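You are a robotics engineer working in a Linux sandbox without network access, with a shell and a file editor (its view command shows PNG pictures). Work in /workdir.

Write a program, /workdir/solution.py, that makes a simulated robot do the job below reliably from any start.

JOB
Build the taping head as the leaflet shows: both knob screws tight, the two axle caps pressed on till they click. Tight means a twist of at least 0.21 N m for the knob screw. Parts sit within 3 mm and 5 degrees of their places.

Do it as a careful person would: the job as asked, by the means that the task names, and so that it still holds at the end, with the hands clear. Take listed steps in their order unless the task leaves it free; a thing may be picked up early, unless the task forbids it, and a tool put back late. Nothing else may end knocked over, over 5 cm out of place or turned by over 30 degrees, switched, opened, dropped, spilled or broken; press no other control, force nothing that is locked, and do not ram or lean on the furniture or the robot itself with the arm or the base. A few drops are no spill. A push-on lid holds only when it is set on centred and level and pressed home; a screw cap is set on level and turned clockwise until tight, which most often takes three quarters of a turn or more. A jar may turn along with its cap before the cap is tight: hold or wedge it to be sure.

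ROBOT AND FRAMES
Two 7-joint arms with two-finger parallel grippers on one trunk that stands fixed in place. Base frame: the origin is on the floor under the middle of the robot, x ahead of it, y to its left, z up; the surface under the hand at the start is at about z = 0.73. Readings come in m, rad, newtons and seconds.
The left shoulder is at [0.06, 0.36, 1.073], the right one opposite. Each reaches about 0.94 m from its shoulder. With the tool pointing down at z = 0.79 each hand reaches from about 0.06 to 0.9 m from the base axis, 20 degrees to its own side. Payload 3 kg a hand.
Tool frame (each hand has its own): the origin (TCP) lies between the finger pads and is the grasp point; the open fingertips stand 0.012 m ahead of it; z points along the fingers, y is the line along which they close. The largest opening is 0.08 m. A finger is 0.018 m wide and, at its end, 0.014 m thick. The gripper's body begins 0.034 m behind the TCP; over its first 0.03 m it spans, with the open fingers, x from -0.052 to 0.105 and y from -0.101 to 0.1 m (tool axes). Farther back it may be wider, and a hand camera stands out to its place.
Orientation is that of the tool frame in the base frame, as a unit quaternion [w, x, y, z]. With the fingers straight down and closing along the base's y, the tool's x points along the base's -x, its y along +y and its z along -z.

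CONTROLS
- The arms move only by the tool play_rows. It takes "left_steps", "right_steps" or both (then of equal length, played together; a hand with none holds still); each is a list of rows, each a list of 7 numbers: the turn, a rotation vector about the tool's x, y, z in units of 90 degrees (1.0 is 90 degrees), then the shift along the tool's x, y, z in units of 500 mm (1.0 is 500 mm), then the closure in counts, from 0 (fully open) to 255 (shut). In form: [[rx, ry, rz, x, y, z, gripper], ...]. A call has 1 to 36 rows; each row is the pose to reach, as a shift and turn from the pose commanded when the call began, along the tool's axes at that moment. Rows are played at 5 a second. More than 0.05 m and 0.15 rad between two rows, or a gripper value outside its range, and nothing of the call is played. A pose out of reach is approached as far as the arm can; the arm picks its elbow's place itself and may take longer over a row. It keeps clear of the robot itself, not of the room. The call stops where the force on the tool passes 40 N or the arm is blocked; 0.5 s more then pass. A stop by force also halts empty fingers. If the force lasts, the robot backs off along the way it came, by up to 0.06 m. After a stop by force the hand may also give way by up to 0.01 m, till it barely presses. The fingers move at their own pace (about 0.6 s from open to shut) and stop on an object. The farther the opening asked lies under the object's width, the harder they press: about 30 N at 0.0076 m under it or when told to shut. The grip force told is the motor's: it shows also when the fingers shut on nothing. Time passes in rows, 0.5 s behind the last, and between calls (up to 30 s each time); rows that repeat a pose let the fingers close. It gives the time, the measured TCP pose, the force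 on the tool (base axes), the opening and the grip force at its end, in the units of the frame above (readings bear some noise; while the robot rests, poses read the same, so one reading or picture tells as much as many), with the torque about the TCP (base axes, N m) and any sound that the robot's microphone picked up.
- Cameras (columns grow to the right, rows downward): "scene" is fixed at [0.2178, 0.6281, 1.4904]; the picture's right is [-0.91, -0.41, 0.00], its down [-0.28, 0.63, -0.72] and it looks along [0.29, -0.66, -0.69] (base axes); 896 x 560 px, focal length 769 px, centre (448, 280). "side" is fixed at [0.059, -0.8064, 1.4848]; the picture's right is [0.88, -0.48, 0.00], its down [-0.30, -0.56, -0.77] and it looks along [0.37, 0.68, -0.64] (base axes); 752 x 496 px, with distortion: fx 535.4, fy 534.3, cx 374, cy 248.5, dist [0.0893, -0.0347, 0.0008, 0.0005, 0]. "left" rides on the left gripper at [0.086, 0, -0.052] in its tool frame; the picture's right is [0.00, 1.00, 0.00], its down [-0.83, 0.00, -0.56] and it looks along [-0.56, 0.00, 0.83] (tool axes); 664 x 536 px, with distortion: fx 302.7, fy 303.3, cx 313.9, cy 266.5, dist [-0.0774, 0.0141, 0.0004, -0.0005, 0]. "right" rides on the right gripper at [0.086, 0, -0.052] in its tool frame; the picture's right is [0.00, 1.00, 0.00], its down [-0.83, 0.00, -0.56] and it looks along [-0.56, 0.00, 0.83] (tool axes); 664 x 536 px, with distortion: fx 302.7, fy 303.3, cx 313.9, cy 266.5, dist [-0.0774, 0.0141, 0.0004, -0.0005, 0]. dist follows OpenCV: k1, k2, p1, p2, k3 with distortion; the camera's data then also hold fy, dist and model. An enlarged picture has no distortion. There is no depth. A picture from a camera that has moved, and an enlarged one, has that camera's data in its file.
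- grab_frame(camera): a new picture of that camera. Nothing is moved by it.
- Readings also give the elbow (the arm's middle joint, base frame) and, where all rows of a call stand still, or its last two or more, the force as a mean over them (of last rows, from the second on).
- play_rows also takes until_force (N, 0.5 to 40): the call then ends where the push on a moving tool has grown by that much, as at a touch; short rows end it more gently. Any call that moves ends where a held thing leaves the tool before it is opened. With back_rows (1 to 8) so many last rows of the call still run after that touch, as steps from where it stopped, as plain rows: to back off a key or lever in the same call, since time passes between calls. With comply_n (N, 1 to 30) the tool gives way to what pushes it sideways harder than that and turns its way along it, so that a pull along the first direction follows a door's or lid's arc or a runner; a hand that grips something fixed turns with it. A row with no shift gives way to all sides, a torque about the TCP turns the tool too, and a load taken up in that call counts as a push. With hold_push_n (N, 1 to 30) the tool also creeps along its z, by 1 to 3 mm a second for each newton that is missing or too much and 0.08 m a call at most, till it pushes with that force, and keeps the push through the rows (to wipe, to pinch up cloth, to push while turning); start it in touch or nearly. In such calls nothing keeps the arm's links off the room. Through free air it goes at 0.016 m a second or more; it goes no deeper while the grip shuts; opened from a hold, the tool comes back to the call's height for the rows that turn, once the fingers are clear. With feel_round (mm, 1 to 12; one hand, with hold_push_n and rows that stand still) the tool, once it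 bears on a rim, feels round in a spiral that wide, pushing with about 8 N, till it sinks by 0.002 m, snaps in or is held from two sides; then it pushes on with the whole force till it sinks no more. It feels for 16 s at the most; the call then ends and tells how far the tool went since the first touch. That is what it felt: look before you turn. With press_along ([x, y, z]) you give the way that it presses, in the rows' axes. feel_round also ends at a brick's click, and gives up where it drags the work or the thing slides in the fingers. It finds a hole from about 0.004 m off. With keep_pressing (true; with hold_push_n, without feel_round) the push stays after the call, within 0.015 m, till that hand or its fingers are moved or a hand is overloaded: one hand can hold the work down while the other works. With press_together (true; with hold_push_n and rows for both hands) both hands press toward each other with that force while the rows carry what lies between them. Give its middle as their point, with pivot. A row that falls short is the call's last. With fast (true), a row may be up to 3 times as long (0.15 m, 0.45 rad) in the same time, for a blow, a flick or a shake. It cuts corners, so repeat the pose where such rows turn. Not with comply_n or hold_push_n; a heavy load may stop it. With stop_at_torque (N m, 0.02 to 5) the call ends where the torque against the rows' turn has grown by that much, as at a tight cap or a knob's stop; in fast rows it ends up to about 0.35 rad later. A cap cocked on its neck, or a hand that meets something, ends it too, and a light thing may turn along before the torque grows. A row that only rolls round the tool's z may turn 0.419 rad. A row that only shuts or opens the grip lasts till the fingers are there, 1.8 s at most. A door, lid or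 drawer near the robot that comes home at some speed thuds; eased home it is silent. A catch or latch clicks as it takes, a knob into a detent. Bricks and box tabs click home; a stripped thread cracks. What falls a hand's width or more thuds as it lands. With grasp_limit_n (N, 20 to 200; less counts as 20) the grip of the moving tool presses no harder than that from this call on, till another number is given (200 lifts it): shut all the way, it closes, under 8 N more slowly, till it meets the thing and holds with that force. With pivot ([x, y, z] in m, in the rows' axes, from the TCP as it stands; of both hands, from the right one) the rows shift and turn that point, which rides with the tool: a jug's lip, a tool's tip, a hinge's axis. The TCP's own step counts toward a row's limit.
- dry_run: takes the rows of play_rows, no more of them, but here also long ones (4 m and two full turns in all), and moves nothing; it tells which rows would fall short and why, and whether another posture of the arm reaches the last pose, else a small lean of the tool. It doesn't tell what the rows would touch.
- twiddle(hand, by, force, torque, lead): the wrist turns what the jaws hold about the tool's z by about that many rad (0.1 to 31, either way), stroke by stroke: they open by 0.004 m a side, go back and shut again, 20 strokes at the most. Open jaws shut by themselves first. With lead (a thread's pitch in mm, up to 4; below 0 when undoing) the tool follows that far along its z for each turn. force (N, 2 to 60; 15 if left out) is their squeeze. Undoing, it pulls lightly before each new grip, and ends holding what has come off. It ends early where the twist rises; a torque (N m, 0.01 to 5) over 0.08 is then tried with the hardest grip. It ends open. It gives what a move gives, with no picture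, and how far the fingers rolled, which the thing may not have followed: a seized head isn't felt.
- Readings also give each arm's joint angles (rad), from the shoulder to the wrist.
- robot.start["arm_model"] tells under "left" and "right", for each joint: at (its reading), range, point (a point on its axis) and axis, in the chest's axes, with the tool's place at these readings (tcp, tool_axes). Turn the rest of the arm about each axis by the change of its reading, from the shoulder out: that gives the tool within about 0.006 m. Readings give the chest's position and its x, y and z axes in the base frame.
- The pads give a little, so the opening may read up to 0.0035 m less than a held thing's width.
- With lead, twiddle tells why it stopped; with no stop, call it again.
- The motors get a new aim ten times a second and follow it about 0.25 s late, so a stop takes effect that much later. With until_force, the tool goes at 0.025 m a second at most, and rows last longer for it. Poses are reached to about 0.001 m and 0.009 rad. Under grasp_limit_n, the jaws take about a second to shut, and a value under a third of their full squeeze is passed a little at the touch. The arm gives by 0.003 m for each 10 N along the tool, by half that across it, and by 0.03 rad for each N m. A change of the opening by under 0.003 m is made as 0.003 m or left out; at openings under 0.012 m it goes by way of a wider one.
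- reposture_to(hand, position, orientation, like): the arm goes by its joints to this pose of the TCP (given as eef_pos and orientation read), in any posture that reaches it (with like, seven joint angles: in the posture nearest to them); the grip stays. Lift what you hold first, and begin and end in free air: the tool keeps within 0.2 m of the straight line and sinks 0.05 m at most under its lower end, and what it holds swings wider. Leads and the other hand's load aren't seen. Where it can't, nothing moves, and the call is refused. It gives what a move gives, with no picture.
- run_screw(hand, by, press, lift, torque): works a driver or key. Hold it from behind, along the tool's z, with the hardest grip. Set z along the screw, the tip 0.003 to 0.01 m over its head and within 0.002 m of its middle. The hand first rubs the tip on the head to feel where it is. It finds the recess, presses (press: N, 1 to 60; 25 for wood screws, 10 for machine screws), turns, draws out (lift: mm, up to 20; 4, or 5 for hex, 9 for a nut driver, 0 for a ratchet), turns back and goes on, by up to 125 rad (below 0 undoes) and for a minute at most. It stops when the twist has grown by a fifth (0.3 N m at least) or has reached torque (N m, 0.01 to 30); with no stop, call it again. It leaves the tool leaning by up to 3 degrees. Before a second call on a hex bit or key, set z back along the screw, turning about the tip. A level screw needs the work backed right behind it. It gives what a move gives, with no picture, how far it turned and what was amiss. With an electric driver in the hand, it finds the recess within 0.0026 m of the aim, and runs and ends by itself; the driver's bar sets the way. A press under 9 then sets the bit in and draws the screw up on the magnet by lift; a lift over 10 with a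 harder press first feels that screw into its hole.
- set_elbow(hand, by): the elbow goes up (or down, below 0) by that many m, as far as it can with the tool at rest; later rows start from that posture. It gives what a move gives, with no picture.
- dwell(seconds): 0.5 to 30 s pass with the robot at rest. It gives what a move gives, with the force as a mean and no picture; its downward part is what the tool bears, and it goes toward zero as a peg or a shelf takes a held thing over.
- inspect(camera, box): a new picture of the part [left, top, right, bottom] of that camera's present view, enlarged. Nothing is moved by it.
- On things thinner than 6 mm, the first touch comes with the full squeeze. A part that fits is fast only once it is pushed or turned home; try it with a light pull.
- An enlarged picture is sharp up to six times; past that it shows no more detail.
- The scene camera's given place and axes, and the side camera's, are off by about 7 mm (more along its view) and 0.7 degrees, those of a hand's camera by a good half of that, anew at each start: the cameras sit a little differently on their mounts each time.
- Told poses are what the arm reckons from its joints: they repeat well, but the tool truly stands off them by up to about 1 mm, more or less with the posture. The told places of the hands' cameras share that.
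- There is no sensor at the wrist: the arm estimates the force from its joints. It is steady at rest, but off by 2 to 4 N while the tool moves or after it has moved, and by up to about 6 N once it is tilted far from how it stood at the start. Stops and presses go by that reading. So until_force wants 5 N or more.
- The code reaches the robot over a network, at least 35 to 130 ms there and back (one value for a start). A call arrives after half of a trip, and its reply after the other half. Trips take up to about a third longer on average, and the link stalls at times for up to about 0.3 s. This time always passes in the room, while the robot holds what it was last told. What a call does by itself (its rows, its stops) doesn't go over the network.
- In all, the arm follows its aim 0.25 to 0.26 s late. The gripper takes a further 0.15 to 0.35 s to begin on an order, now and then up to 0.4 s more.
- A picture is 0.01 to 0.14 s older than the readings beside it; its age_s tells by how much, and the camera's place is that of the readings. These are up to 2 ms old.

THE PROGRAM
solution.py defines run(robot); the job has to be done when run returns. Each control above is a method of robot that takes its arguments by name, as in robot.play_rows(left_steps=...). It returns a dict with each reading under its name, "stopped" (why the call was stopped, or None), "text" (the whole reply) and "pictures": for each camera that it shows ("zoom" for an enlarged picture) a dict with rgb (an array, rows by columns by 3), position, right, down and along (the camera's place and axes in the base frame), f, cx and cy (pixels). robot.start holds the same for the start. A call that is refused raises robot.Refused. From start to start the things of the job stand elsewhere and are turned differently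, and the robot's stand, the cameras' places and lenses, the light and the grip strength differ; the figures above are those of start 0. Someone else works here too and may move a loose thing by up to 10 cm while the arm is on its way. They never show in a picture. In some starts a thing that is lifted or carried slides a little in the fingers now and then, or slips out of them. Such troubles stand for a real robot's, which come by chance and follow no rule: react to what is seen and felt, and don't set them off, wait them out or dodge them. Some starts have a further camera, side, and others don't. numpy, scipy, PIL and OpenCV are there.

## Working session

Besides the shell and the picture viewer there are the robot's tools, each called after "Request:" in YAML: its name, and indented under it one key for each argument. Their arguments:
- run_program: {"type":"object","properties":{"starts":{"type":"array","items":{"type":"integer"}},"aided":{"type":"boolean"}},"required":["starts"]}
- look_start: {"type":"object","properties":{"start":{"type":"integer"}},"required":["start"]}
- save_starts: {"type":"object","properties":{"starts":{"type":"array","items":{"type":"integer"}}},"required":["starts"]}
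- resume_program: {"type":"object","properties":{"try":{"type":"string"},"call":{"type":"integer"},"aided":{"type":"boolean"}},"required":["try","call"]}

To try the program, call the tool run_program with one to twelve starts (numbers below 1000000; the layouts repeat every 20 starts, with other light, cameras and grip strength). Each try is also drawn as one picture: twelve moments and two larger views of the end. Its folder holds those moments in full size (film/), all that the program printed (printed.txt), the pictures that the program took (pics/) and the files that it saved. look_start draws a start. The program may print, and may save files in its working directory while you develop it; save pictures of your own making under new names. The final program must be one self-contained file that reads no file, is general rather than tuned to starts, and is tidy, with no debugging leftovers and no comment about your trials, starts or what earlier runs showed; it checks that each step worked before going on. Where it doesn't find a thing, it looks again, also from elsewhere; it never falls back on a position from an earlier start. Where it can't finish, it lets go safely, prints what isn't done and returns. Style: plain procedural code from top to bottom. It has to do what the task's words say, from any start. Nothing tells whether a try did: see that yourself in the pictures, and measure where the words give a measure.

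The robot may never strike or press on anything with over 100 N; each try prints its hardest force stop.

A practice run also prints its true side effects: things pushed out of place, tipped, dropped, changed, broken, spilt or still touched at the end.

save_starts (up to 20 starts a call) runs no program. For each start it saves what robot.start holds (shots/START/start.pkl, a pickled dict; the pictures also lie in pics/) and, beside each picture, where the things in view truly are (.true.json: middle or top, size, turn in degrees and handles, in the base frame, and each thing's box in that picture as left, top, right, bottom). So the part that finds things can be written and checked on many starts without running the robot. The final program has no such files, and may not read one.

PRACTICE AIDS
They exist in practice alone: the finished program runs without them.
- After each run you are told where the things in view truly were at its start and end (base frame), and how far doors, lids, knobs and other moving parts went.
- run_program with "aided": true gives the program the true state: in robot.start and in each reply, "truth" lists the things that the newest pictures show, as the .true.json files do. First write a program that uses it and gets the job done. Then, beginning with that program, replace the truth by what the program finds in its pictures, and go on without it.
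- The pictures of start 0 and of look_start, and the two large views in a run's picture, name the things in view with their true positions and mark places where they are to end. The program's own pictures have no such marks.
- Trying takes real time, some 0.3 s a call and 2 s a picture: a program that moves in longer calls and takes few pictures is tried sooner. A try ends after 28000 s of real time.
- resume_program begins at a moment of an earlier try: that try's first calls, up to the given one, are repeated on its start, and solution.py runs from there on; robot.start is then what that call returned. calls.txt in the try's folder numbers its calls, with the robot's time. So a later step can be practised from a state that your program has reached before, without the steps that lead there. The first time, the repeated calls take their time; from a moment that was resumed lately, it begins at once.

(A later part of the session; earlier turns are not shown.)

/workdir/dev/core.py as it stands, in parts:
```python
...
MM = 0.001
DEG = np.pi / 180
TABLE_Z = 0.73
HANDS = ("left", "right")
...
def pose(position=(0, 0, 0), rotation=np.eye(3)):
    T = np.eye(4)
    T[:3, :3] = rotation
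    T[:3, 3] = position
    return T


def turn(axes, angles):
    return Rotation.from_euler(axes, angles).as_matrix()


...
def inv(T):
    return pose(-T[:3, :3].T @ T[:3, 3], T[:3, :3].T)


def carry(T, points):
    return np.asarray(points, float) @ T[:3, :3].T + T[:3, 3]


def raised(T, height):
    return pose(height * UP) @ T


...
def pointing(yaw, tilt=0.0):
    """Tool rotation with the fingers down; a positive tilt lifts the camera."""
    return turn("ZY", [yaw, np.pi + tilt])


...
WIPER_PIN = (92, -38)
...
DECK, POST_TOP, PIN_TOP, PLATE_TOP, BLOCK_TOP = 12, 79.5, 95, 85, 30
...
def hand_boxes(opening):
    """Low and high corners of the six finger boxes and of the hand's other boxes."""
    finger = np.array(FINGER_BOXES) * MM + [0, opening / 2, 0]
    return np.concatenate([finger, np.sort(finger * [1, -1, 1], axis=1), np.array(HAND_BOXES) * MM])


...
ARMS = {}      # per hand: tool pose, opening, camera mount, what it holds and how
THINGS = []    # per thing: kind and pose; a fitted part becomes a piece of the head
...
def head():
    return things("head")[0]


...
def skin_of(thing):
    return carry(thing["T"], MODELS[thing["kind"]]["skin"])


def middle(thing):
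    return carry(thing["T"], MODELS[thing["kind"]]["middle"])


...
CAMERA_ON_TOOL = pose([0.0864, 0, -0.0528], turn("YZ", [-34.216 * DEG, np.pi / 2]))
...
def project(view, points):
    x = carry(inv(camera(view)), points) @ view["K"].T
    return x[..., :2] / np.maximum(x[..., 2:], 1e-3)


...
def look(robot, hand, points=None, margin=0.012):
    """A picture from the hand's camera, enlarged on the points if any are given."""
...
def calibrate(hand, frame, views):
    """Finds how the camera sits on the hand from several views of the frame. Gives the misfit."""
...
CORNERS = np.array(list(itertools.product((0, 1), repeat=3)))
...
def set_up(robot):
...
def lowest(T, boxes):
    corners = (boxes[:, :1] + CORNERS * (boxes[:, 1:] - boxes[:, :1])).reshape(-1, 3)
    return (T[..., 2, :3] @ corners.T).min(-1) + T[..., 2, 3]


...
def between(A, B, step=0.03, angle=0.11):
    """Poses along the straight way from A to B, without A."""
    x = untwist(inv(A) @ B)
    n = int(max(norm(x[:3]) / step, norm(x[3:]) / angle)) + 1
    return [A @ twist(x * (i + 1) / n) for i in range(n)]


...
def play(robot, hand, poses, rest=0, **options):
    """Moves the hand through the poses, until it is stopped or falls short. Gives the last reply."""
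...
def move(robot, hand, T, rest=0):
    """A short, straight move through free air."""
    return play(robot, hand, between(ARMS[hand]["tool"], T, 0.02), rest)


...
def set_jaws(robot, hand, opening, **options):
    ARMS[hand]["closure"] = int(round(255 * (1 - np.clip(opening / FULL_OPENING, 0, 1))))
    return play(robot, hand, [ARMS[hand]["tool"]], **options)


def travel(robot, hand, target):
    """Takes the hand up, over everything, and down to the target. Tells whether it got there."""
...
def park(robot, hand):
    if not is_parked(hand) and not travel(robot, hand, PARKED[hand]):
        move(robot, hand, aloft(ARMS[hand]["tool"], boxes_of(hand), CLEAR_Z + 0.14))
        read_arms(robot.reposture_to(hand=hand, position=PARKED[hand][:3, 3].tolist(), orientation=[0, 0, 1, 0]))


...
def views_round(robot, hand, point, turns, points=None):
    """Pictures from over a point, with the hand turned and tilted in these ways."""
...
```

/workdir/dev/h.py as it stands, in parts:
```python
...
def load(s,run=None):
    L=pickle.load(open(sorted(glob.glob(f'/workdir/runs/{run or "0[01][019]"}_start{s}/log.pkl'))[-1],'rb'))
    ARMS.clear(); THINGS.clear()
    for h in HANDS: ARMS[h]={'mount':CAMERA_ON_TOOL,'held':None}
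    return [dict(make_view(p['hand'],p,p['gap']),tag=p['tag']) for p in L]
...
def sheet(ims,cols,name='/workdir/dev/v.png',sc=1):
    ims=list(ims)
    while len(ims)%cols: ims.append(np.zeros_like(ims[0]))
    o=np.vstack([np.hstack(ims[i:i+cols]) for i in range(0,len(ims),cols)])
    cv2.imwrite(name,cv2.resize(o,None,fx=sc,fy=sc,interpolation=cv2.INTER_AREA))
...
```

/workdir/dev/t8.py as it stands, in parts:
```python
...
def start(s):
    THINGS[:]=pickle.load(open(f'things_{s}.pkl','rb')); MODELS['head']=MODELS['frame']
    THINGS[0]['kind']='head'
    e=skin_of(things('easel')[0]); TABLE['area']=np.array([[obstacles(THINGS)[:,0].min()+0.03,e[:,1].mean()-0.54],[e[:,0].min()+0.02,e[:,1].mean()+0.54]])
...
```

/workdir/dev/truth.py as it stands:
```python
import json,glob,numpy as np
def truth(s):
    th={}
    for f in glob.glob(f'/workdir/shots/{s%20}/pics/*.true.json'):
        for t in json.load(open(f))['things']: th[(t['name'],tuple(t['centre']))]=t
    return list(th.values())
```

```bash
cd /workdir/dev; cat build.py; sed -n 1,75p ../src/20_vision.py; grep -n "next_move = (cap" ../runs/03[2-6]_start1[2-6]6/log.txt ../runs/02*_start1[0-9]6/log.txt 2>/dev/null | cut -c1-210 | head -20; ls ../runs | grep -E "start(6|26|46|66|86|106|126|146|166)$"
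```

```text
import sys,glob
core=''.join(open(f).read() for f in sorted(glob.glob('/workdir/src/*.py')))
open('/workdir/dev/core.py','w').write(core)
extra=''.join('\n'+(open('/workdir/dev/'+f).read() if f.endswith('.py') else f+'\n') for f in sys.argv[1:])
open('/workdir/solution.py','w').write(core+extra)


# ---------------------------------------------------------------- pictures

CAMERA_ON_TOOL = pose([0.0864, 0, -0.0528], turn("YZ", [-34.216 * DEG, np.pi / 2]))


def told_tool(picture):
    axes = Rotation.from_matrix(np.array([picture["right"], picture["down"], picture["along"]]).T)
    return pose(picture["position"], axes.as_matrix()) @ inv(CAMERA_ON_TOOL)


def intrinsics(picture):
    return np.array([[picture["f"], 0, picture["cx"] - 0.5],
                     [0, picture.get("fy", picture["f"]), picture["cy"] - 0.5], [0, 0, 1]])


def make_view(hand, picture, opening):
    K, image = intrinsics(picture), picture["rgb"]
    if picture.get("dist") is not None:
        image = cv2.undistort(image, K, np.asarray(picture["dist"], float))
    image = cv2.GaussianBlur(image.astype(np.float32), (0, 0), 0.8)
    grain = np.median(norm(image[::4, 2::4] - image[::4, :-2:4])) / 2
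    return {"hand": hand, "image": image, "K": K, "tool": told_tool(picture), "opening": opening,
            "faint": max(2.5, 2.5 * grain)}


def camera(view):
    return view["tool"] @ ARMS[view["hand"]]["mount"]


def project(view, points):
    x = carry(inv(camera(view)), points) @ view["K"].T
    return x[..., :2] / np.maximum(x[..., 2:], 1e-3)


def zoom_box(hand, points, margin):
    """Box of the hand camera's picture that holds these points with a margin round them."""
    arm = ARMS[hand]
    x = carry(inv(arm["tool"] @ arm["mount"]), points)
    x[:, 2] = np.maximum(x[:, 2], 0.03)
    x[:, :2] = np.clip(x[:, :2], -1.3 * x[:, 2:], 1.3 * x[:, 2:])
    uv = cv2.projectPoints(x, np.zeros(3), np.zeros(3), arm["K"], arm["dist"])[0][:, 0]
    size = arm["size"]
    low, high = np.clip(uv.min(0), 0, size), np.clip(uv.max(0), 0, size)
    extent = high - low + 2 * margin * arm["K"][0, 0] / x[:, 2].mean()
    half = size / 2 * np.clip((extent / size).max(), 1 / 6, 1)
    centre = np.clip((low + high) / 2, half, size - half)
    return [int(v) for v in (*(centre - half), *(centre + half))]


def look(robot, hand, points=None, margin=0.012):
    """A picture from the hand's camera, enlarged on the points if any are given."""
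    arm = ARMS[hand]
    if points is None:
        picture = robot.grab_frame(camera=hand)["pictures"][hand]
    else:
        picture = robot.inspect(camera=hand, box=zoom_box(hand, points, margin))["pictures"]["zoom"]
    view = make_view(hand, picture, arm["opening"])
    arm["trim"] = inv(arm["told"]) @ view["tool"]
    arm["tool"] = view["tool"]
    follow()
    if arm["held"]:
        view["load"] = arm["held"], dict(arm["held"])
    return view


# ------------------------------------------------------------ edge fitting

def behind(points, eye, bodies, slack=0.3 * MM):
    """Which points are hidden from the eye by one of the convex bodies."""
    hidden = np.zeros(len(points), bool)
    for planes in bodies:
        a = points @ planes[:, :3].T - planes[:, 3] + slack
        b = planes[:, :3] @ eye - planes[:, 3] + slack
../runs/034_start146/log.txt:515:[738 1274s] < next_move = (cap@[ 0.622 -0.504  0.738], right, [ 0.6224 -0.504   0.7446]y30t0.0, ([ 0.4171 -0.0926  0.8203]y-90t0.3), head@[ 0.407 -0.049  0.788]) cpu0.6
../runs/034_start146/log.txt:530:[768 1322s] < next_move = (cap@[ 0.622 -0.504  0.738], right, [ 0.6225 -0.5039  0.7445]y32t0.0, ([ 0.4171 -0.0926  0.8203]y-90t0.3), head@[ 0.407 -0.049  0.788]) cpu0.6
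../runs/034_start146/log.txt:553:[796 1351s] < next_move = (cap@[ 0.222 -0.165  0.738], right, [ 0.2231 -0.1635  0.7468]y53t20.0, ([ 0.3692 -0.1407  0.8205]y-90t0.1), head@[ 0.407 -0.049  0.788]) cpu0.3
../runs/026_start126/log.txt:549:[821 1490s] < next_move = (cap@[ 0.222 -0.166  0.738], right, [ 0.223  -0.1643  0.7468]y59t20.0, ([ 0.42   -0.0922  0.8197]y-93t0.1), head@[ 0.413 -0.048  0.787]) cpu0.5
../runs/027_start126/log.txt:6:[861 1551s]  < next_move = (cap@[ 0.555 -0.002  0.738], left, [ 0.5531 -0.002   0.7467]y-175t20.0, ([ 0.3483 -0.1259  0.8197]y-93t0.2), head@[ 0.391 -0.036  0.787]) cpu0.3
../runs/027_start126/log.txt:7:[861 1551s] < next_move = (cap@[ 0.555 -0.002  0.738], left, [ 0.5531 -0.002   0.7467]y-175t20.0, ([ 0.3483 -0.1259  0.8197]y-93t0.2), head@[ 0.391 -0.036  0.787]) cpu5.9
010_start26
015_start46
020_start66
022_start86
023_start106
026_start126
027_start126
034_start146
036_start166
042_start166
```

```bash
cd /workdir/dev; cat > e70.py <<'EOF'
import pickle
def run(robot):
    set_up(robot)
    out=[]
    spot=np.array([0.50,0.12,1.02])
    park(robot,'right')
    travel(robot,'left',pose(spot,pointing(0)))
    # right camera looks along +y, level, at the height of the pilot grip's underside
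    for dz,tilt in ((0.115,56),):
        R=pointing(-np.pi/2+np.pi,0)
        for yaw in (np.pi/2,-np.pi/2):
            for tl in (tilt,-tilt):
                R=pointing(yaw,tl*DEG); c=pose(rotation=R)@CAMERA_ON_TOOL
                if c[1,2]>0.95: best=R
        c=pose(rotation=best)@CAMERA_ON_TOOL
        T=pose(spot+[0.05,-0.30,dz]-c[:3,3],best)
        print(T, travel(robot,'right',T), ARMS['right']['tool'])
        for yaw in (0,-45,-90,-135,-170):
            print(travel(robot,'left',pose(spot,pointing(yaw*DEG))))
            look(robot,'left')
            v=look(robot,'right',spot+np.array([[-0.12,0,-0.02],[0.12,0,0.2]]))
            out.append((v,ARMS['left']['tool'].copy()))
    pickle.dump(out,open('shape.pkl','wb'))
EOF
python build.py e70.py; python - <<'EOF'
import sys; sys.path.insert(0,'/workdir/dev')
from core import *
np.set_printoptions(precision=3,suppress=True)
for yaw in (np.pi/2,-np.pi/2):
  for tl in (56,-56):
    R=pointing(yaw,tl*DEG); c=pose(rotation=R)@CAMERA_ON_TOOL; print(yaw,tl,c[:3,2],R[:,2],c[:3,3])
EOF
```

```text
1.5707963267948966 56 [-0.    -0.371 -0.929] [-0.    -0.829 -0.559] [-0.    -0.005  0.101]
1.5707963267948966 -56 [0.    1.    0.004] [ 0.     0.829 -0.559] [ 0.    -0.092 -0.042]
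-1.5707963267948966 56 [-0.     0.371 -0.929] [-0.     0.829 -0.559] [-0.     0.005  0.101]
-1.5707963267948966 -56 [ 0.    -1.     0.004] [ 0.    -0.829 -0.559] [ 0.     0.092 -0.042]
```

Request:
run_program:
  starts: [0]

```text
start 0: the program ran to its end; ended at 23 s after 26 calls; force stops 0; side effects: none; picture: runs/043_start0/film.png
truly, at the start (base frame, m): head frame middle [0.445, -0.008, 0.778], turned -85.0 degrees; spacer sleeve middle [0.491, 0.192, 0.764], turned -99.0 degrees; spacer sleeve middle [0.689, 0.316, 0.764], turned 137.0 degrees; guide roller middle [0.421, 0.236, 0.763], turned 148.0 degrees; guide roller middle [0.336, -0.032, 0.763], turned -83.0 degrees; guide roller middle [0.335, 0.174, 0.763], turned 112.0 degrees; wiper roller middle [0.649, 0.198, 0.763], turned -75.0 degrees; press roller middle [0.58, 0.057, 0.758], turned -97.0 degrees; flanged bush middle [0.321, -0.161, 0.739], turned 178.0 degrees; flanged bush middle [0.415, 0.152, 0.739], turned -76.0 degrees; tape chute middle [0.466, 0.263, 0.763], turned -85.0 degrees; cover plate middle [0.455, -0.454, 0.746], turned -92.0 degrees; knob screw middle [0.648, -0.326, 0.74], turned -102.0 degrees; knob screw middle [0.575, -0.257, 0.74], turned 71.0 degrees; axle cap middle [0.512, -0.185, 0.738], turned 26.0 degrees; axle cap middle [0.583, -0.485, 0.738], turned -34.0 degrees
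truly, at the end (base frame, m): head frame middle [0.445, -0.008, 0.778], turned -85.0 degrees; spacer sleeve middle [0.491, 0.192, 0.764], turned -99.0 degrees; spacer sleeve middle [0.689, 0.316, 0.764], turned 137.0 degrees; guide roller middle [0.421, 0.236, 0.763], turned 148.0 degrees; guide roller middle [0.336, -0.032, 0.763], turned -83.0 degrees; guide roller middle [0.335, 0.174, 0.763], turned 112.0 degrees; wiper roller middle [0.649, 0.198, 0.763], turned -75.0 degrees; press roller middle [0.58, 0.057, 0.758], turned -97.0 degrees; flanged bush middle [0.321, -0.161, 0.739], turned 178.0 degrees; flanged bush middle [0.415, 0.152, 0.739], turned -76.0 degrees; tape chute middle [0.466, 0.263, 0.763], turned -85.0 degrees; cover plate middle [0.455, -0.454, 0.746], turned -92.0 degrees; knob screw middle [0.648, -0.326, 0.74], turned -102.0 degrees; knob screw middle [0.575, -0.257, 0.74], turned 71.0 degrees; axle cap middle [0.512, -0.185, 0.738], turned 26.0 degrees; axle cap middle [0.583, -0.485, 0.738], turned -34.0 degrees
[[ 4.16333634e-17 -1.00000000e+00  5.55111512e-17  5.50000000e-01]
 [-5.59192903e-01  4.16333634e-17  8.29037573e-01 -8.79125493e-02]
 [-8.29037573e-01 -5.55111512e-17 -5.59192903e-01  1.17710346e+00]
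 [ 0.00000000e+00  0.00000000e+00  0.00000000e+00  1.00000000e+00]] True [[-1.24843945e-03 -9.99999000e-01  6.63701998e-04  5.50000000e-01]
 [-5.59300874e-01  1.24843945e-03  8.28963795e-01 -8.81000000e-02]
 [-8.28963795e-01  6.63701998e-04 -5.59301873e-01  1.17740000e+00]
 [ 0.00000000e+00  0.00000000e+00  0.00000000e+00  1.00000000e+00]]
True
True
True
True
True
```

```bash
cd /workdir/dev; cat > t55.py <<'EOF'
from h import *
out=pickle.load(open('/workdir/runs/043_start0/shape.pkl','rb'))
for h in HANDS: ARMS[h]={'mount':CAMERA_ON_TOOL,'held':None}
ims=[]
for v,T in out:
    im=np.clip(v['image'][:,:,::-1],0,255).astype(np.uint8).copy()
    for k,(lo,hi) in enumerate(hand_boxes(0.08)):
        c=lo+CORNERS*(hi-lo); uv=project(v,carry(T,c))
        for i in range(8):
            for j in range(i):
                if np.abs(CORNERS[i]-CORNERS[j]).sum()==1: cv2.line(im,tuple(uv[i].astype(int)),tuple(uv[j].astype(int)),(0,0,255) if k==11 else (0,200,0),1)
    ims.append(im); print(im.shape)
sheet(ims[:4],2)
EOF
python t55.py
```

```text
(536, 664, 3)
(536, 664, 3)
(536, 664, 3)
(536, 664, 3)
(536, 664, 3)
```

View /workdir/dev/v.png

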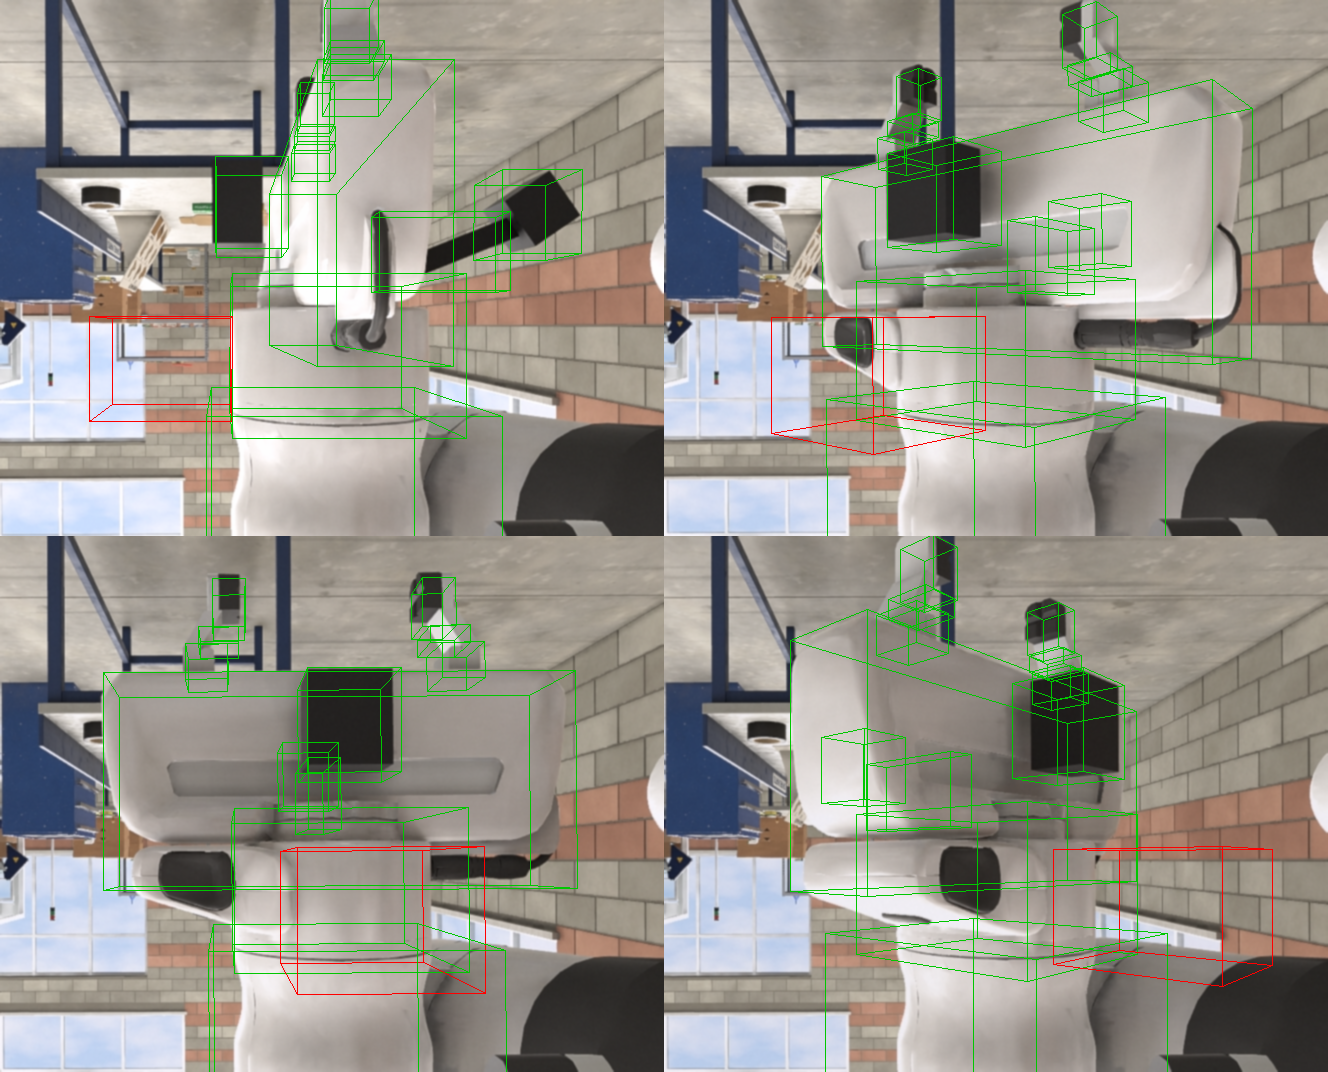

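```bash
cd /workdir/dev; cat > e71.py <<'EOF'
def run(robot):
    set_up(robot)
    THINGS.append({"kind":"head","T":pose([0.445,-0.008,0.73],turn("z",-85*DEG))})
    hand='right'
    park(robot,'left')
    views=list(views_round(robot,hand,middle(head()),[(130, 0), (65, -12), (0, 15), (-60, 0), (-120, 0)],skin_of(head())))
    print('cal',calibrate(hand,head(),views),head()['T'][:3,3])
    set_jaws(robot,hand,0.01)
    R=pointing(np.pi/2,35*DEG)
    if R[1,0]>0: R=pointing(-np.pi/2,35*DEG)
    pin=carry(head()['T'],np.array([*WIPER_PIN,PIN_TOP])*MM)
    first=True
    for y in (0,0.02,-0.02,0.035,-0.035):
        for x in (-0.062,-0.078,-0.090,-0.097,-0.104,-0.111):
            if abs(y)>0.03 and x<-0.1: continue
            A=pose(pin-R@[x,y,-0.095],R)
            if first: travel(robot,hand,raised(A,0.03)); first=False
            move(robot,hand,A,rest=2)
            depth=min(0.05,(lowest(A,hand_boxes(0.01)[:6])-TABLE_Z-0.004)/np.cos(35*DEG))
            r=play(robot,hand,between(A,A@pose([0,0,depth]),0.0016),until_force=5)
            print(x,y,'stop' if r['stopped'] else 'free',(carry(inv(ARMS[hand]['tool']),pin)/MM).round(1),r['right_wrist_force'],(r['stopped'] or '')[:60])
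            move(robot,hand,A)
EOF
python build.py e71.py
```

```text
(no output)
```

Request:
run_program:
  starts: [0]

```text
start 0: the program ran to its end; ended at 270 s after 98 calls; force stops 0; side effects: none; picture: runs/044_start0/film.png
truly, at the start (base frame, m): head frame middle [0.445, -0.008, 0.778], turned -85.0 degrees; spacer sleeve middle [0.491, 0.192, 0.764], turned -99.0 degrees; spacer sleeve middle [0.689, 0.316, 0.764], turned 137.0 degrees; guide roller middle [0.421, 0.236, 0.763], turned 148.0 degrees; guide roller middle [0.336, -0.032, 0.763], turned -83.0 degrees; guide roller middle [0.335, 0.174, 0.763], turned 112.0 degrees; wiper roller middle [0.649, 0.198, 0.763], turned -75.0 degrees; press roller middle [0.58, 0.057, 0.758], turned -97.0 degrees; flanged bush middle [0.321, -0.161, 0.739], turned 178.0 degrees; flanged bush middle [0.415, 0.152, 0.739], turned -76.0 degrees; tape chute middle [0.466, 0.263, 0.763], turned -85.0 degrees; cover plate middle [0.455, -0.454, 0.746], turned -92.0 degrees; knob screw middle [0.648, -0.326, 0.74], turned -102.0 degrees; knob screw middle [0.575, -0.257, 0.74], turned 71.0 degrees; axle cap middle [0.512, -0.185, 0.738], turned 26.0 degrees; axle cap middle [0.583, -0.485, 0.738], turned -34.0 degrees
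truly, at the end (base frame, m): head frame middle [0.445, -0.008, 0.778], turned -85.0 degrees; spacer sleeve middle [0.491, 0.192, 0.764], turned -99.0 degrees; spacer sleeve middle [0.689, 0.316, 0.764], turned 137.0 degrees; guide roller middle [0.421, 0.236, 0.763], turned 148.0 degrees; guide roller middle [0.336, -0.032, 0.763], turned -83.0 degrees; guide roller middle [0.335, 0.174, 0.763], turned 112.0 degrees; wiper roller middle [0.649, 0.198, 0.763], turned -75.0 degrees; press roller middle [0.58, 0.057, 0.758], turned -97.0 degrees; flanged bush middle [0.321, -0.161, 0.739], turned 178.0 degrees; flanged bush middle [0.415, 0.152, 0.739], turned -76.0 degrees; tape chute middle [0.466, 0.263, 0.763], turned -85.0 degrees; cover plate middle [0.455, -0.454, 0.746], turned -92.0 degrees; knob screw middle [0.648, -0.326, 0.74], turned -102.0 degrees; knob screw middle [0.575, -0.257, 0.74], turned 71.0 degrees; axle cap middle [0.512, -0.185, 0.738], turned 26.0 degrees; axle cap middle [0.583, -0.485, 0.738], turned -34.0 degrees
cal 0.00016627354297857862 [ 0.44562498 -0.00867043  0.73060841]
-0.062 0 free [ -60.7   -1.4 -137.7] [0.1, -1.1, -0.4] 
-0.078 0 free [ -77.9   -1.1 -145.4] [-1.7, -2.5, 0.3] 
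-0.09 0 free [ -89.6   -0.7 -145.3] [-0.9, -2.4, 0.0] 
-0.097 0 free [ -97.3   -1.7 -144.9] [-1.6, -1.1, 0.0] 
-0.104 0 free [-104.7    0.3 -144.5] [-1.3, -1.3, 0.8] 
-0.111 0 free [-112.2    0.4 -144.6] [-1.0, -1.4, 0.3] 
-0.062 0.02 free [ -62.9   20.2 -136.6] [0.5, -1.6, -1.3] 
-0.078 0.02 free [ -78.6   19.3 -145. ] [-1.2, -0.9, 0.3] 
-0.09 0.02 free [ -90.6   20.9 -145.3] [-2.1, -0.4, 0.1] 
-0.097 0.02 free [ -97.2   20.3 -144.8] [-0.8, -1.1, -0.2] 
-0.104 0.02 free [-104.1   20.5 -145.5] [-1.7, -2.0, 0.4] 
-0.111 0.02 free [-110.9   20.5 -144.9] [-0.1, -1.6, 0.4] 
-0.062 -0.02 free [ -62.9  -19.  -136.8] [-2.5, -0.4, -0.2] 
-0.078 -0.02 free [ -77.2  -19.5 -145.3] [-1.1, -1.9, 0.9] 
-0.09 -0.02 free [ -89.7  -19.9 -145.8] [-0.7, -1.8, -0.7] 
-0.097 -0.02 free [ -97.9  -20.1 -144.8] [-2.0, -2.1, -0.7] 
-0.104 -0.02 free [-104.4  -19.4 -144. ] [-0.6, -2.5, -0.3] 
-0.111 -0.02 free [-110.9  -19.1 -145.1] [-1.3, -1.3, 0.8] 
-0.062 0.035 free [ -61.4   35.  -136.8] [0.1, -1.4, -0.1] 
-0.078 0.035 free [ -78.    35.1 -144.7] [-2.0, -1.4, -0.3] 
-0.09 0.035 free [ -90.2   34.1 -144.6] [-1.3, -2.5, -0.3] 
-0.097 0.035 free [ -97.2   35.4 -144.7] [-1.3, -1.9, 1.1] 
-0.062 -0.035 free [ -61.9  -34.8 -136.6] [-1.2, -2.1, 0.7] 
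-0.078 -0.035 free [ -78.3  -34.  -144.8] [-1.9, -1.1, -0.2] 
-0.09 -0.035 free [ -89.7  -34.3 -145.7] [-0.7, -2.2, 1.7] 
-0.097 -0.035 free [ -96.9  -34.3 -145.6] [0.6, -1.1, 0.9]
```

```bash
cd /workdir/dev; ls -t t4*.py t5*.py | head -20; for f in t47.py t48.py t49.py; do echo "--- $f"; cat $f; done; grep -l "blocked" ../runs/03[4-9]*/log.txt ../runs/04*/log.txt
```

```text
t55.py
t54.py
t53.py
t52.py
t51.py
t50.py
t48.py
t49.py
t47.py
t46.py
t45.py
t44.py
t43.py
t42.py
t41.py
t40.py
t5.py
t4.py
--- t47.py
from h import *
for f in sorted(glob.glob('/workdir/runs/0*/leant*.pkl')):
    hand,A,T,MODELS['head'],q=pickle.load(open(f,'rb'))
    ARMS.clear(); ARMS.update(A); THINGS[:]=T
    arm=ARMS[hand]
    if 'roll' not in arm: continue
    axes = arm["tool"] @ pose([0, 0, -0.207], turn("z", arm["roll"]))
    end, aside = carry(axes, [0.088, 0, 0]), axes[:3, 1]
    print(f[-30:],hand,'q',np.array(q),'end',end,'elbow',arm['elbow'],'len',norm(end-arm['elbow']).round(3),'aside',aside)
    u=unit(arm['elbow']-end); w=np.cross(u,aside)
    for t in THINGS:
        if t is arm['held']: continue
        P=skin_of(t); d=P-end; s=np.clip(d@u,-0.02,0.39); r=norm(d-s[:,None]*u); i=r.argmin()
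        if r[i]<0.14: print('    ',t['kind'],P[i],'r',r[i].round(3),'along',(d[i]@u).round(3),'aside',(d[i]@aside).round(3),'w',(d[i]@w).round(3), 'local',carry(inv(axes),P[i]))
--- t48.py
from h import *
for run,goal,yaws,g,z in (('037_start161',[0.5157,-0.3088,0.7485],[-20],([-0.0055,0,0.0295],-180,65.5),0.7791),
   ('037_start160',[0.5659,-0.4223,0.7482],range(0,360,10),([-0.0054,0,0.0296],-179,64.8),0.8158),
   ('037_start160',[0.5654,-0.3583,0.7482],range(0,360,10),([-0.0054,0,0.0296],-179,64.8),0.8158)):
    L=open(f'/workdir/runs/{run}/log.txt').read().split('\n')
    k=[i for i,l in enumerate(L) if 'leant' in l][0]
    st=[int(l.split('step ')[1].split()[0]) for l in L[:k] if '===== step' in l][-1]
    a,t,tb,MODELS['head'],n=pickle.load(open(f'/workdir/runs/{run}/state{st}.pkl','rb')); THINGS[:]=t; ARMS.update(a)
    grip=pose(g[0],pointing(g[1]*DEG,g[2]*DEG))
    if len(yaws)>1:
        r=rated('screw',[pose(goal)],grip,obstacles([x for x in THINGS if x['kind']!='screw']))['right']
        print([(round(c,1),round(heading(T[:3,0])/DEG)) for c,T in r[:4]])
        yaws=[round(heading(T[:3,0])/DEG) for c,T in r[:2]]
    for y in yaws:
        T=pose(goal,turn('z',y*DEG))@grip; T[2,3]=z
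        print(run,'step',st,'tool',T[:3,3],'x',T[:3,0],'z',T[:3,2], 'grip z', carry(T,[[-0.105,0,-0.115],[-0.105,0,-0.155]])[:,2])
        for th in THINGS:
            P=carry(inv(T),skin_of(th)); d=norm(np.maximum(np.maximum(np.array([-.106,-.03,-.155])-P,P-np.array([-.04,.03,-.112])),0)); i=d.argmin()
            if d[i]<0.06: print('    ',th['kind'],d[i].round(3),P[i])
--- t49.py
from h import *
for run,lo,hi in (('037_start161',625,650),('037_start160',905,935),('034_start144',708,735),('017_start41',488,510)):
    out=[]
    for f in glob.glob(f'/workdir/runs/{run}/pics/*zoom.json'):
        n=int(os.path.basename(f).split('_')[0])
        if lo<=n<=hi:
            T=told_tool(json.load(open(f))); out.append((n,T))
    print(run)
    for n,T in sorted(out,key=lambda x:x[0]): print('  ',n,T[:3,3],round(lean(T)/DEG),'x',T[:3,0])
../runs/034_start144/log.txt
../runs/037_start160/log.txt
../runs/037_start163/log.txt
../runs/039_start163/log.txt
../runs/042_start161/log.txt
```

```bash
cd /workdir; grep -h "blocked" runs/03[4-9]*/log.txt runs/04*/log.txt -H | cut -c1-330 | head -40; head -5 runs/039_start*/calls.txt | cut -c1-200 | head -12; grep -il "leant" runs/*/*.txt | head
```

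```text
runs/034_start144/log.txt:[715 1168s]   play_rows {} | the right forearm leant on something, up to 41 N / hardest press of base, trunk or arm so far: 40 N / stopped in row 2 (right hand): the arm was blocked (forearm on something outside); the commanded pose is now the measured one | F [-2.1, 1.4, 0.6] M [-0.12, -0.02, 0.06] gap
runs/034_start144/log.txt:[721 1173s]   play_rows {} | the right forearm leant on something, up to 31 N / hardest press of base, trunk or arm so far: 40 N / stopped in row 7 (right hand): the arm was blocked (forearm on something outside); the commanded pose is now the measured one | F [-3.0, 0.9, 0.6] M [0.02, -0.07, 0.08] gap 
runs/034_start144/log.txt:[724 1174s]   play_rows {} | the right forearm leant on something, up to 40 N / hardest press of base, trunk or arm so far: 40 N / stopped in row 2 (right hand): the arm was blocked (forearm on something outside); the commanded pose is now the measured one | F [-2.1, 1.3, -0.1] M [-0.18, 0.01, -0.06] ga
runs/034_start144/log.txt:[733 1180s]   play_rows {} | the right forearm leant on something, up to 41 N / hardest press of base, trunk or arm so far: 41 N / stopped in row 2 (right hand): the arm was blocked (forearm on something outside); the commanded pose is now the measured one | F [-2.6, 1.0, 0.1] M [-0.08, 0.05, 0.02] gap 
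runs/034_start144/log.txt:[742 1186s]    play_rows {} | the right forearm leant on something, up to 37 N / hardest press of base, trunk or arm so far: 41 N / stopped in row 2 (right hand): the arm was blocked (forearm on something outside); the commanded pose is now the measured one | F [-2.4, -1.2, 0.1] M [0.0, -0.08, 0.03] gap
runs/034_start144/log.txt:[748 1192s]    play_rows {} | the right forearm leant on something, up to 42 N / hardest press of base, trunk or arm so far: 41 N / stopped in row 8 (right hand): the arm was blocked (forearm on something outside); the commanded pose is now the measured one | F [-2.7, 1.4, 0.6] M [-0.01, -0.06, -0.05] g
runs/034_start144/log.txt:[751 1193s]    play_rows {} | the right forearm leant on something, up to 38 N / hardest press of base, trunk or arm so far: 41 N / stopped in row 2 (right hand): the arm was blocked (forearm on something outside); the commanded pose is now the measured one | F [-2.3, 1.1, 0.6] M [-0.02, 0.1, 0.09] gap 
runs/034_start144/log.txt:[757 1198s]    play_rows {} | the right forearm leant on something, up to 43 N / hardest press of base, trunk or arm so far: 42 N / stopped in row 7 (right hand): the arm was blocked (forearm on something outside); the commanded pose is now the measured one | F [-2.7, 2.3, -0.1] M [-0.16, 0.09, 0.06] ga
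runs/034_start144/log.txt:[760 1199s]    play_rows {} | the right forearm leant on something, up to 38 N / hardest press of base, trunk or arm so far: 42 N / stopped in row 2 (right hand): the arm was blocked (forearm on something outside); the commanded pose is now the measured one | F [-2.4, 1.2, 0.5] M [-0.02, 0.06, 0.02] gap
runs/037_start160/log.txt:[912 1511s]   play_rows {} | the right forearm leant on something, up to 13 N / stopped in row 6 (right hand): the arm was blocked; the commanded pose is now the measured one | F [0.1, 1.5, -2.1] M [-0.12, -0.31, -0.03] gap 0.0268 z 0.8158
runs/037_start160/log.txt:[915 1513s]   play_rows {} | the right forearm leant on something, up to 40 N / hardest press of base, trunk or arm so far: 39 N / stopped in row 2 (right hand): the arm was blocked (forearm on something outside); the commanded pose is now the measured one | F [1.5, 2.5, -4.2] M [-0.38, -0.18, -0.12] ga
runs/037_start160/log.txt:[921 1517s]   play_rows {} | the right forearm leant on something, up to 36 N / hardest press of base, trunk or arm so far: 39 N / stopped in row 6 (right hand): the arm was blocked (forearm on something outside); the commanded pose is now the measured one | F [0.3, 2.9, -2.9] M [-0.24, -0.15, -0.06] ga
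runs/037_start160/log.txt:[924 1518s]   play_rows {} | the right forearm leant on something, up to 41 N / hardest press of base, trunk or arm so far: 39 N / stopped in row 2 (right hand): the arm was blocked (forearm on something outside); the commanded pose is now the measured one | F [-0.4, 1.5, -1.9] M [-0.15, -0.28, -0.02] g
runs/037_start160/log.txt:[930 1523s]   play_rows {} | the right forearm leant on something, up to 40 N / hardest press of base, trunk or arm so far: 39 N / stopped in row 6 (right hand): the arm was blocked (forearm on something outside); the commanded pose is now the measured one | F [0.3, 2.7, -3.6] M [-0.36, -0.21, -0.04] ga
runs/037_start160/log.txt:[933 1524s]   play_rows {} | the right forearm leant on something, up to 57 N / hardest press of base, trunk or arm so far: 55 N / stopped in row 3 (right hand): the arm was blocked (forearm on something outside); the commanded pose is now the measured one | F [-0.4, 0.3, -2.8] M [-0.2, -0.24, -0.03] ga
runs/037_start160/log.txt:[939 1529s]    play_rows {} | the right forearm leant on something, up to 20 N / hardest press of base, trunk or arm so far: 55 N / stopped in row 6 (right hand): the arm was blocked (forearm on something outside); the commanded pose is now the measured one | F [1.6, 2.5, -4.5] M [-0.44, -0.08, -0.13] g
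runs/037_start160/log.txt:[942 1530s]    play_rows {} | the right forearm leant on something, up to 41 N / hardest press of base, trunk or arm so far: 55 N / stopped in row 2 (right hand): the arm was blocked (forearm on something outside); the commanded pose is now the measured one | F [0.0, 2.1, -3.5] M [-0.38, -0.18, -0.06] g
runs/037_start160/log.txt:[948 1535s]    play_rows {} | the right forearm leant on something, up to 20 N / hardest press of base, trunk or arm so far: 55 N / stopped in row 6 (right hand): the arm was blocked (forearm on something outside); the commanded pose is now the measured one | F [1.2, 1.9, -2.3] M [-0.25, -0.23, -0.11] g
runs/037_start160/log.txt:[951 1536s]    play_rows {} | the right forearm leant on something, up to 41 N / hardest press of base, trunk or arm so far: 55 N / stopped in row 3 (right hand): the arm was blocked (forearm on something outside); the commanded pose is now the measured one | F [-0.2, 0.4, -3.3] M [-0.26, -0.19, -0.11] 
runs/037_start160/log.txt:[957 1540s]    play_rows {} | the right forearm leant on something, up to 22 N / hardest press of base, trunk or arm so far: 55 N / stopped in row 6 (right hand): the arm was blocked (forearm on something outside); the commanded pose is now the measured one | F [0.7, 2.0, -2.3] M [-0.11, -0.19, -0.05] g
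runs/037_start160/log.txt:[960 1542s]    play_rows {} | the right forearm leant on something, up to 39 N / hardest press of base, trunk or arm so far: 55 N / stopped in row 2 (right hand): the arm was blocked (forearm on something outside); the commanded pose is now the measured one | F [1.4, 1.9, -2.3] M [-0.19, -0.2, -0.1] gap
runs/037_start163/log.txt:[130 206s]   play_rows {'until_force': 6} | the left forearm leant on something, up to 23 N / stopped in row 20 (left hand): the arm was blocked (forearm on something outside); the commanded pose is now the measured one | F [1.2, -1.7, 0.2] M [0.1, 0.05, 0.13] gap 0.0 z 0.773
runs/037_start163/log.txt:[131 208s]   play_rows {'hold_push_n': 8, 'press_along': [-0.6488340982960984, -0.0007774923116945719, 0.7609295029068025]} | the left forearm leant on something, up to 26 N / stopped in row 4 (left hand): the arm was blocked; the commanded pose is now the measured one | F [0.6, -0.7, 1.3] M [0.14, 0.04
runs/037_start163/log.txt:[147 240s]    play_rows {'until_force': 6} | the left forearm leant on something, up to 32 N / stopped in row 20 (left hand): the arm was blocked (forearm on something outside); the commanded pose is now the measured one | F [1.1, -1.6, -0.4] M [0.21, -0.02, 0.16] gap 0.0 z 0.7635
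runs/037_start163/log.txt:[148 242s]    play_rows {'hold_push_n': 8, 'press_along': [-0.6488716985701343, 0.0002277261161617549, 0.7608978032137594]} | the left forearm leant on something, up to 39 N / hardest press of base, trunk or arm so far: 31 N / stopped in row 6 (left hand): the arm was blocked (forearm on something outsi
runs/039_start163/log.txt:[320 484s]   play_rows {'until_force': 6} | the left forearm leant on something, up to 12 N / stopped in row 8 (left hand): the arm was blocked; the commanded pose is now the measured one | F [0.5, -1.5, -1.2] M [0.15, -0.07, 0.13] gap 0.0 z 0.7754
runs/039_start163/log.txt:[385 612s]   play_rows {'until_force': 10} | the left forearm leant on something, up to 34 N / stopped in row 9 (left hand): the arm was blocked; the commanded pose is now the measured one | F [1.8, -1.9, -0.8] M [0.32, 0.08, -0.04] gap 0.0422 z 0.7639
runs/042_start161/log.txt:[925 1623s] play_rows {'until_force': 10} | the right wrist leant on something, up to 44 N / hardest press of base, trunk or arm so far: 43 N / stopped in row 7 (right hand): the arm was blocked (hand on something outside); the commanded pose is now the measured one | F [-0.9, -1.1, 0.8] M [0.17, -0.26,
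==> runs/039_start144/calls.txt <==
1 0.1 s dry_run
2 4.7 s play_rows
3 4.9 s dry_run
4 6.9 s play_rows
5 7.0 s grab_frame

==> runs/039_start160/calls.txt <==
1 0.1 s dry_run
2 3.7 s play_rows
3 3.8 s dry_run
4 6.0 s play_rows
runs/016_start44/log.txt
runs/017_start41/log.txt
runs/025_start115/log.txt
runs/034_start144/log.txt
runs/037_start160/log.txt
runs/037_start161/log.txt
runs/037_start163/log.txt
runs/039_start163/log.txt
runs/042_start161/log.txt
runs/042_start175/log.txt
```

```bash
cd /workdir/dev; ls ../runs/*/leant*.pkl; grep -n "leant" w.py; python t47.py 2>&1 | cut -c1-260 | head -70; grep -H "leant" ../runs/042_start175/log.txt ../runs/037_start161/log.txt ../runs/025_start115/log.txt ../runs/016_start44/log.txt ../runs/017_start41/log.txt| cut -c1-300 | head -12
```

```text
../runs/039_start163/leant320.pkl
../runs/039_start163/leant385.pkl
../runs/039_start163/leant386.pkl
../runs/039_start163/leant387.pkl
../runs/042_start161/leant925.pkl
../runs/042_start161/leant926.pkl
../runs/042_start161/leant927.pkl
../runs/042_start175/leant1108.pkl
240:        if g < 0.025 or "leant" in r["text"]:
241:            say("FOREARM", hand, round(g, 3), "LEANT" * ("leant" in r["text"]), brief(ARMS[hand]["tool"]))
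242:            if "leant" in r["text"]: pickle.dump((hand, ARMS, THINGS, MODELS["head"], r[hand + "_joint angles"]), open(f"leant{DEV['calls']}.pkl", "wb"))
runs/039_start163/leant320.pkl left q [ 0.4    1.395 -0.009  0.771 -0.674  0.398 -2.194] end [0.697 0.094 0.901] elbow [0.36  0.234 1.047] len 0.393 aside [0.622 0.582 0.524]
     head [0.697 0.038 0.825] r 0.086 along -0.048 aside -0.072 w 0.017 local [ 0.071 -0.072  0.058]
     wiper [0.592 0.11  0.795] r 0.138 along 0.056 aside -0.111 w 0.09 local [ 0.188 -0.111  0.013]
     chute [0.708 0.099 0.796] r 0.098 along -0.047 aside -0.045 w 0.078 local [ 0.126 -0.045  0.088]
     sleeve [0.726 0.163 0.797] r 0.123 along -0.039 aside 0.004 w 0.121 local [0.17  0.004 0.098]
runs/039_start163/leant385.pkl left q [ 0.429  1.34  -0.031  0.867 -0.6    0.438 -2.18 ] end [0.687 0.083 0.903] elbow [0.358 0.226 1.065] len 0.393 aside [0.64  0.603 0.477]
     head [0.697 0.038 0.825] r 0.08 along -0.057 aside -0.058 w 0.026 local [ 0.072 -0.058  0.068]
     wiper [0.592 0.107 0.795] r 0.139 along 0.043 aside -0.098 w 0.102 local [ 0.19  -0.098  0.034]
     chute [0.699 0.097 0.796] r 0.101 along -0.05 aside -0.035 w 0.087 local [ 0.128 -0.035  0.095]
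     sleeve [0.726 0.163 0.797] r 0.132 along -0.047 aside 0.022 w 0.127 local [0.167 0.022 0.111]
runs/039_start163/leant386.pkl left q [ 0.429  1.34  -0.031  0.867 -0.6    0.438 -2.18 ] end [0.687 0.083 0.903] elbow [0.358 0.226 1.065] len 0.393 aside [0.64  0.603 0.477]
     head [0.697 0.038 0.825] r 0.08 along -0.057 aside -0.059 w 0.026 local [ 0.072 -0.059  0.068]
     wiper [0.592 0.107 0.795] r 0.139 along 0.043 aside -0.098 w 0.102 local [ 0.19  -0.098  0.034]
     chute [0.699 0.097 0.796] r 0.101 along -0.05 aside -0.035 w 0.087 local [ 0.128 -0.035  0.095]
     sleeve [0.726 0.163 0.797] r 0.132 along -0.047 aside 0.022 w 0.127 local [0.167 0.022 0.111]
runs/039_start163/leant387.pkl left q [ 0.412  1.07   0.012  1.082 -0.604  0.497 -2.217] end [0.685 0.082 1.012] elbow [0.35  0.232 1.153] len 0.393 aside [0.623 0.63  0.464]
runs/042_start161/leant925.pkl right q [-1.827 -1.192  2.288  1.888  1.309  0.157 -0.885] end [ 0.552 -0.199  0.95 ] elbow [ 0.2   -0.072  1.14 ] len 0.42 aside [-0.811  0.039 -0.584]
runs/042_start161/leant926.pkl right q [-1.831 -1.19   2.29   1.887  1.312  0.155 -0.888] end [ 0.553 -0.199  0.951] elbow [ 0.201 -0.073  1.14 ] len 0.419 aside [-0.811  0.037 -0.583]
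runs/042_start161/leant927.pkl right q [-1.656 -1.047  2.04   2.025  1.138  0.319 -0.806] end [ 0.548 -0.198  1.063] elbow [ 0.158 -0.075  1.199] len 0.431 aside [-0.797  0.116 -0.592]
uns/042_start175/leant1108.pkl right q [-2.395 -1.524  1.941  1.485  0.794  1.524 -1.068] end [ 0.746 -0.511  0.929] elbow [ 0.345 -0.201  1.058] len 0.523 aside [-0.799  0.113  0.591]
../runs/042_start175/log.txt:[1108 1821s]   play_rows {'until_force': 10} | the right forearm leant on something, up to 5 N | F [2.2, 1.4, 1.9] M [-0.17, -0.01, 0.17] gap 0.03 z 0.7475
../runs/037_start161/log.txt:[634 938s]  play_rows {'until_force': 10} | the left forearm leant on something, up to 15 N | F [-1.5, 1.6, 2.2] M [-0.07, 0.15, -0.02] gap 0.0264 z 0.7791
../runs/037_start161/log.txt:[929 1669s] play_rows {'until_force': 10} | the right forearm leant on something, up to 26 N | F [-0.4, -1.8, 1.1] M [0.18, -0.21, 0.04] gap 0.0171 z 0.7653
../runs/025_start115/log.txt:[995 1519s]  play_rows {} | the right forearm leant on something, up to 54 N / hardest press of base, trunk or arm so far: 52 N / stopped in row 5 (right hand): the arm was blocked (forearm on something outside); the commanded pose is now the measured one | F [-2.5, 1.0,
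../runs/025_start115/log.txt:[1000 1521s]  play_rows {} | the right forearm leant on something, up to 42 N / hardest press of base, trunk or arm so far: 52 N / stopped in row 2 (right hand): the arm was blocked (forearm on something outside); the commanded pose is now the measured one | F [-2.6, 0.9
../runs/025_start115/log.txt:[1005 1524s]  play_rows {} | the right forearm leant on something, up to 37 N / hardest press of base, trunk or arm so far: 52 N / stopped in row 2 (right hand): the arm was blocked (forearm on something outside); the commanded pose is now the measured one | F [-2.5, 0.3
../runs/025_start115/log.txt:[1010 1526s]  play_rows {} | the right forearm leant on something, up to 37 N / hardest press of base, trunk or arm so far: 52 N / stopped in row 2 (right hand): the arm was blocked (forearm on something outside); the commanded pose is now the measured one | F [-2.3, -0.
../runs/025_start115/log.txt:[1015 1528s]  play_rows {} | the right forearm leant on something, up to 36 N / hardest press of base, trunk or arm so far: 52 N / stopped in row 2 (right hand): the arm was blocked (forearm on something outside); the commanded pose is now the measured one | F [-2.1, -0.
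../runs/025_start115/log.txt:[1020 1530s]  play_rows {} | the right forearm leant on something, up to 36 N / hardest press of base, trunk or arm so far: 52 N / stopped in row 2 (right hand): the arm was blocked (forearm on something outside); the commanded pose is now the measured one | F [-1.5, -0.
../runs/025_start115/log.txt:[1025 1533s]  play_rows {} | the right forearm leant on something, up to 38 N / hardest press of base, trunk or arm so far: 52 N / stopped in row 2 (right hand): the arm was blocked (forearm on something outside); the commanded pose is now the measured one | F [-2.0, -0.
../runs/016_start44/log.txt:[172 254s] play_rows {'until_force': 10} | the left wrist leant on something, up to 22 N | F [-3.6, 1.9, -0.5] M [-0.17, -0.31, 0.14] gap 0.0468 z 0.8155
../runs/016_start44/log.txt:[173 256s] play_rows {'until_force': 10} | the left wrist leant on something, up to 6 N | F [-2.3, 1.8, 0.1] M [-0.21, -0.39, 0.15] gap 0.0468 z 0.811
```

```bash
cd /workdir/dev; cat > t56.py <<'EOF'
from h import *
S=pickle.load(open(sorted(glob.glob('/workdir/shots/*/start.pkl'))[0],'rb'))
for h in HANDS:
    m=S['arm_model'][h]
    print(h, m if not isinstance(m,dict) else m.keys())
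    for j in m['joints']: print('  ',j)
    print(m['tcp'],m['tool_axes'])
print([ (f.split('/')[-2], list(pickle.load(open(f,'rb'))['pictures'])) for f in sorted(glob.glob('/workdir/shots/*/start.pkl'))[:6]])
EOF
python t56.py
```

```text
left dict_keys(['at', 'range', 'point', 'axis', 'slides', 'tcp', 'tool_axes'])Traceback (most recent call last):
  File "/workdir/dev/t56.py", line 6, in <module>
    for j in m['joints']: print('  ',j)
             ~^^^^^^^^^^
KeyError: 'joints'
```

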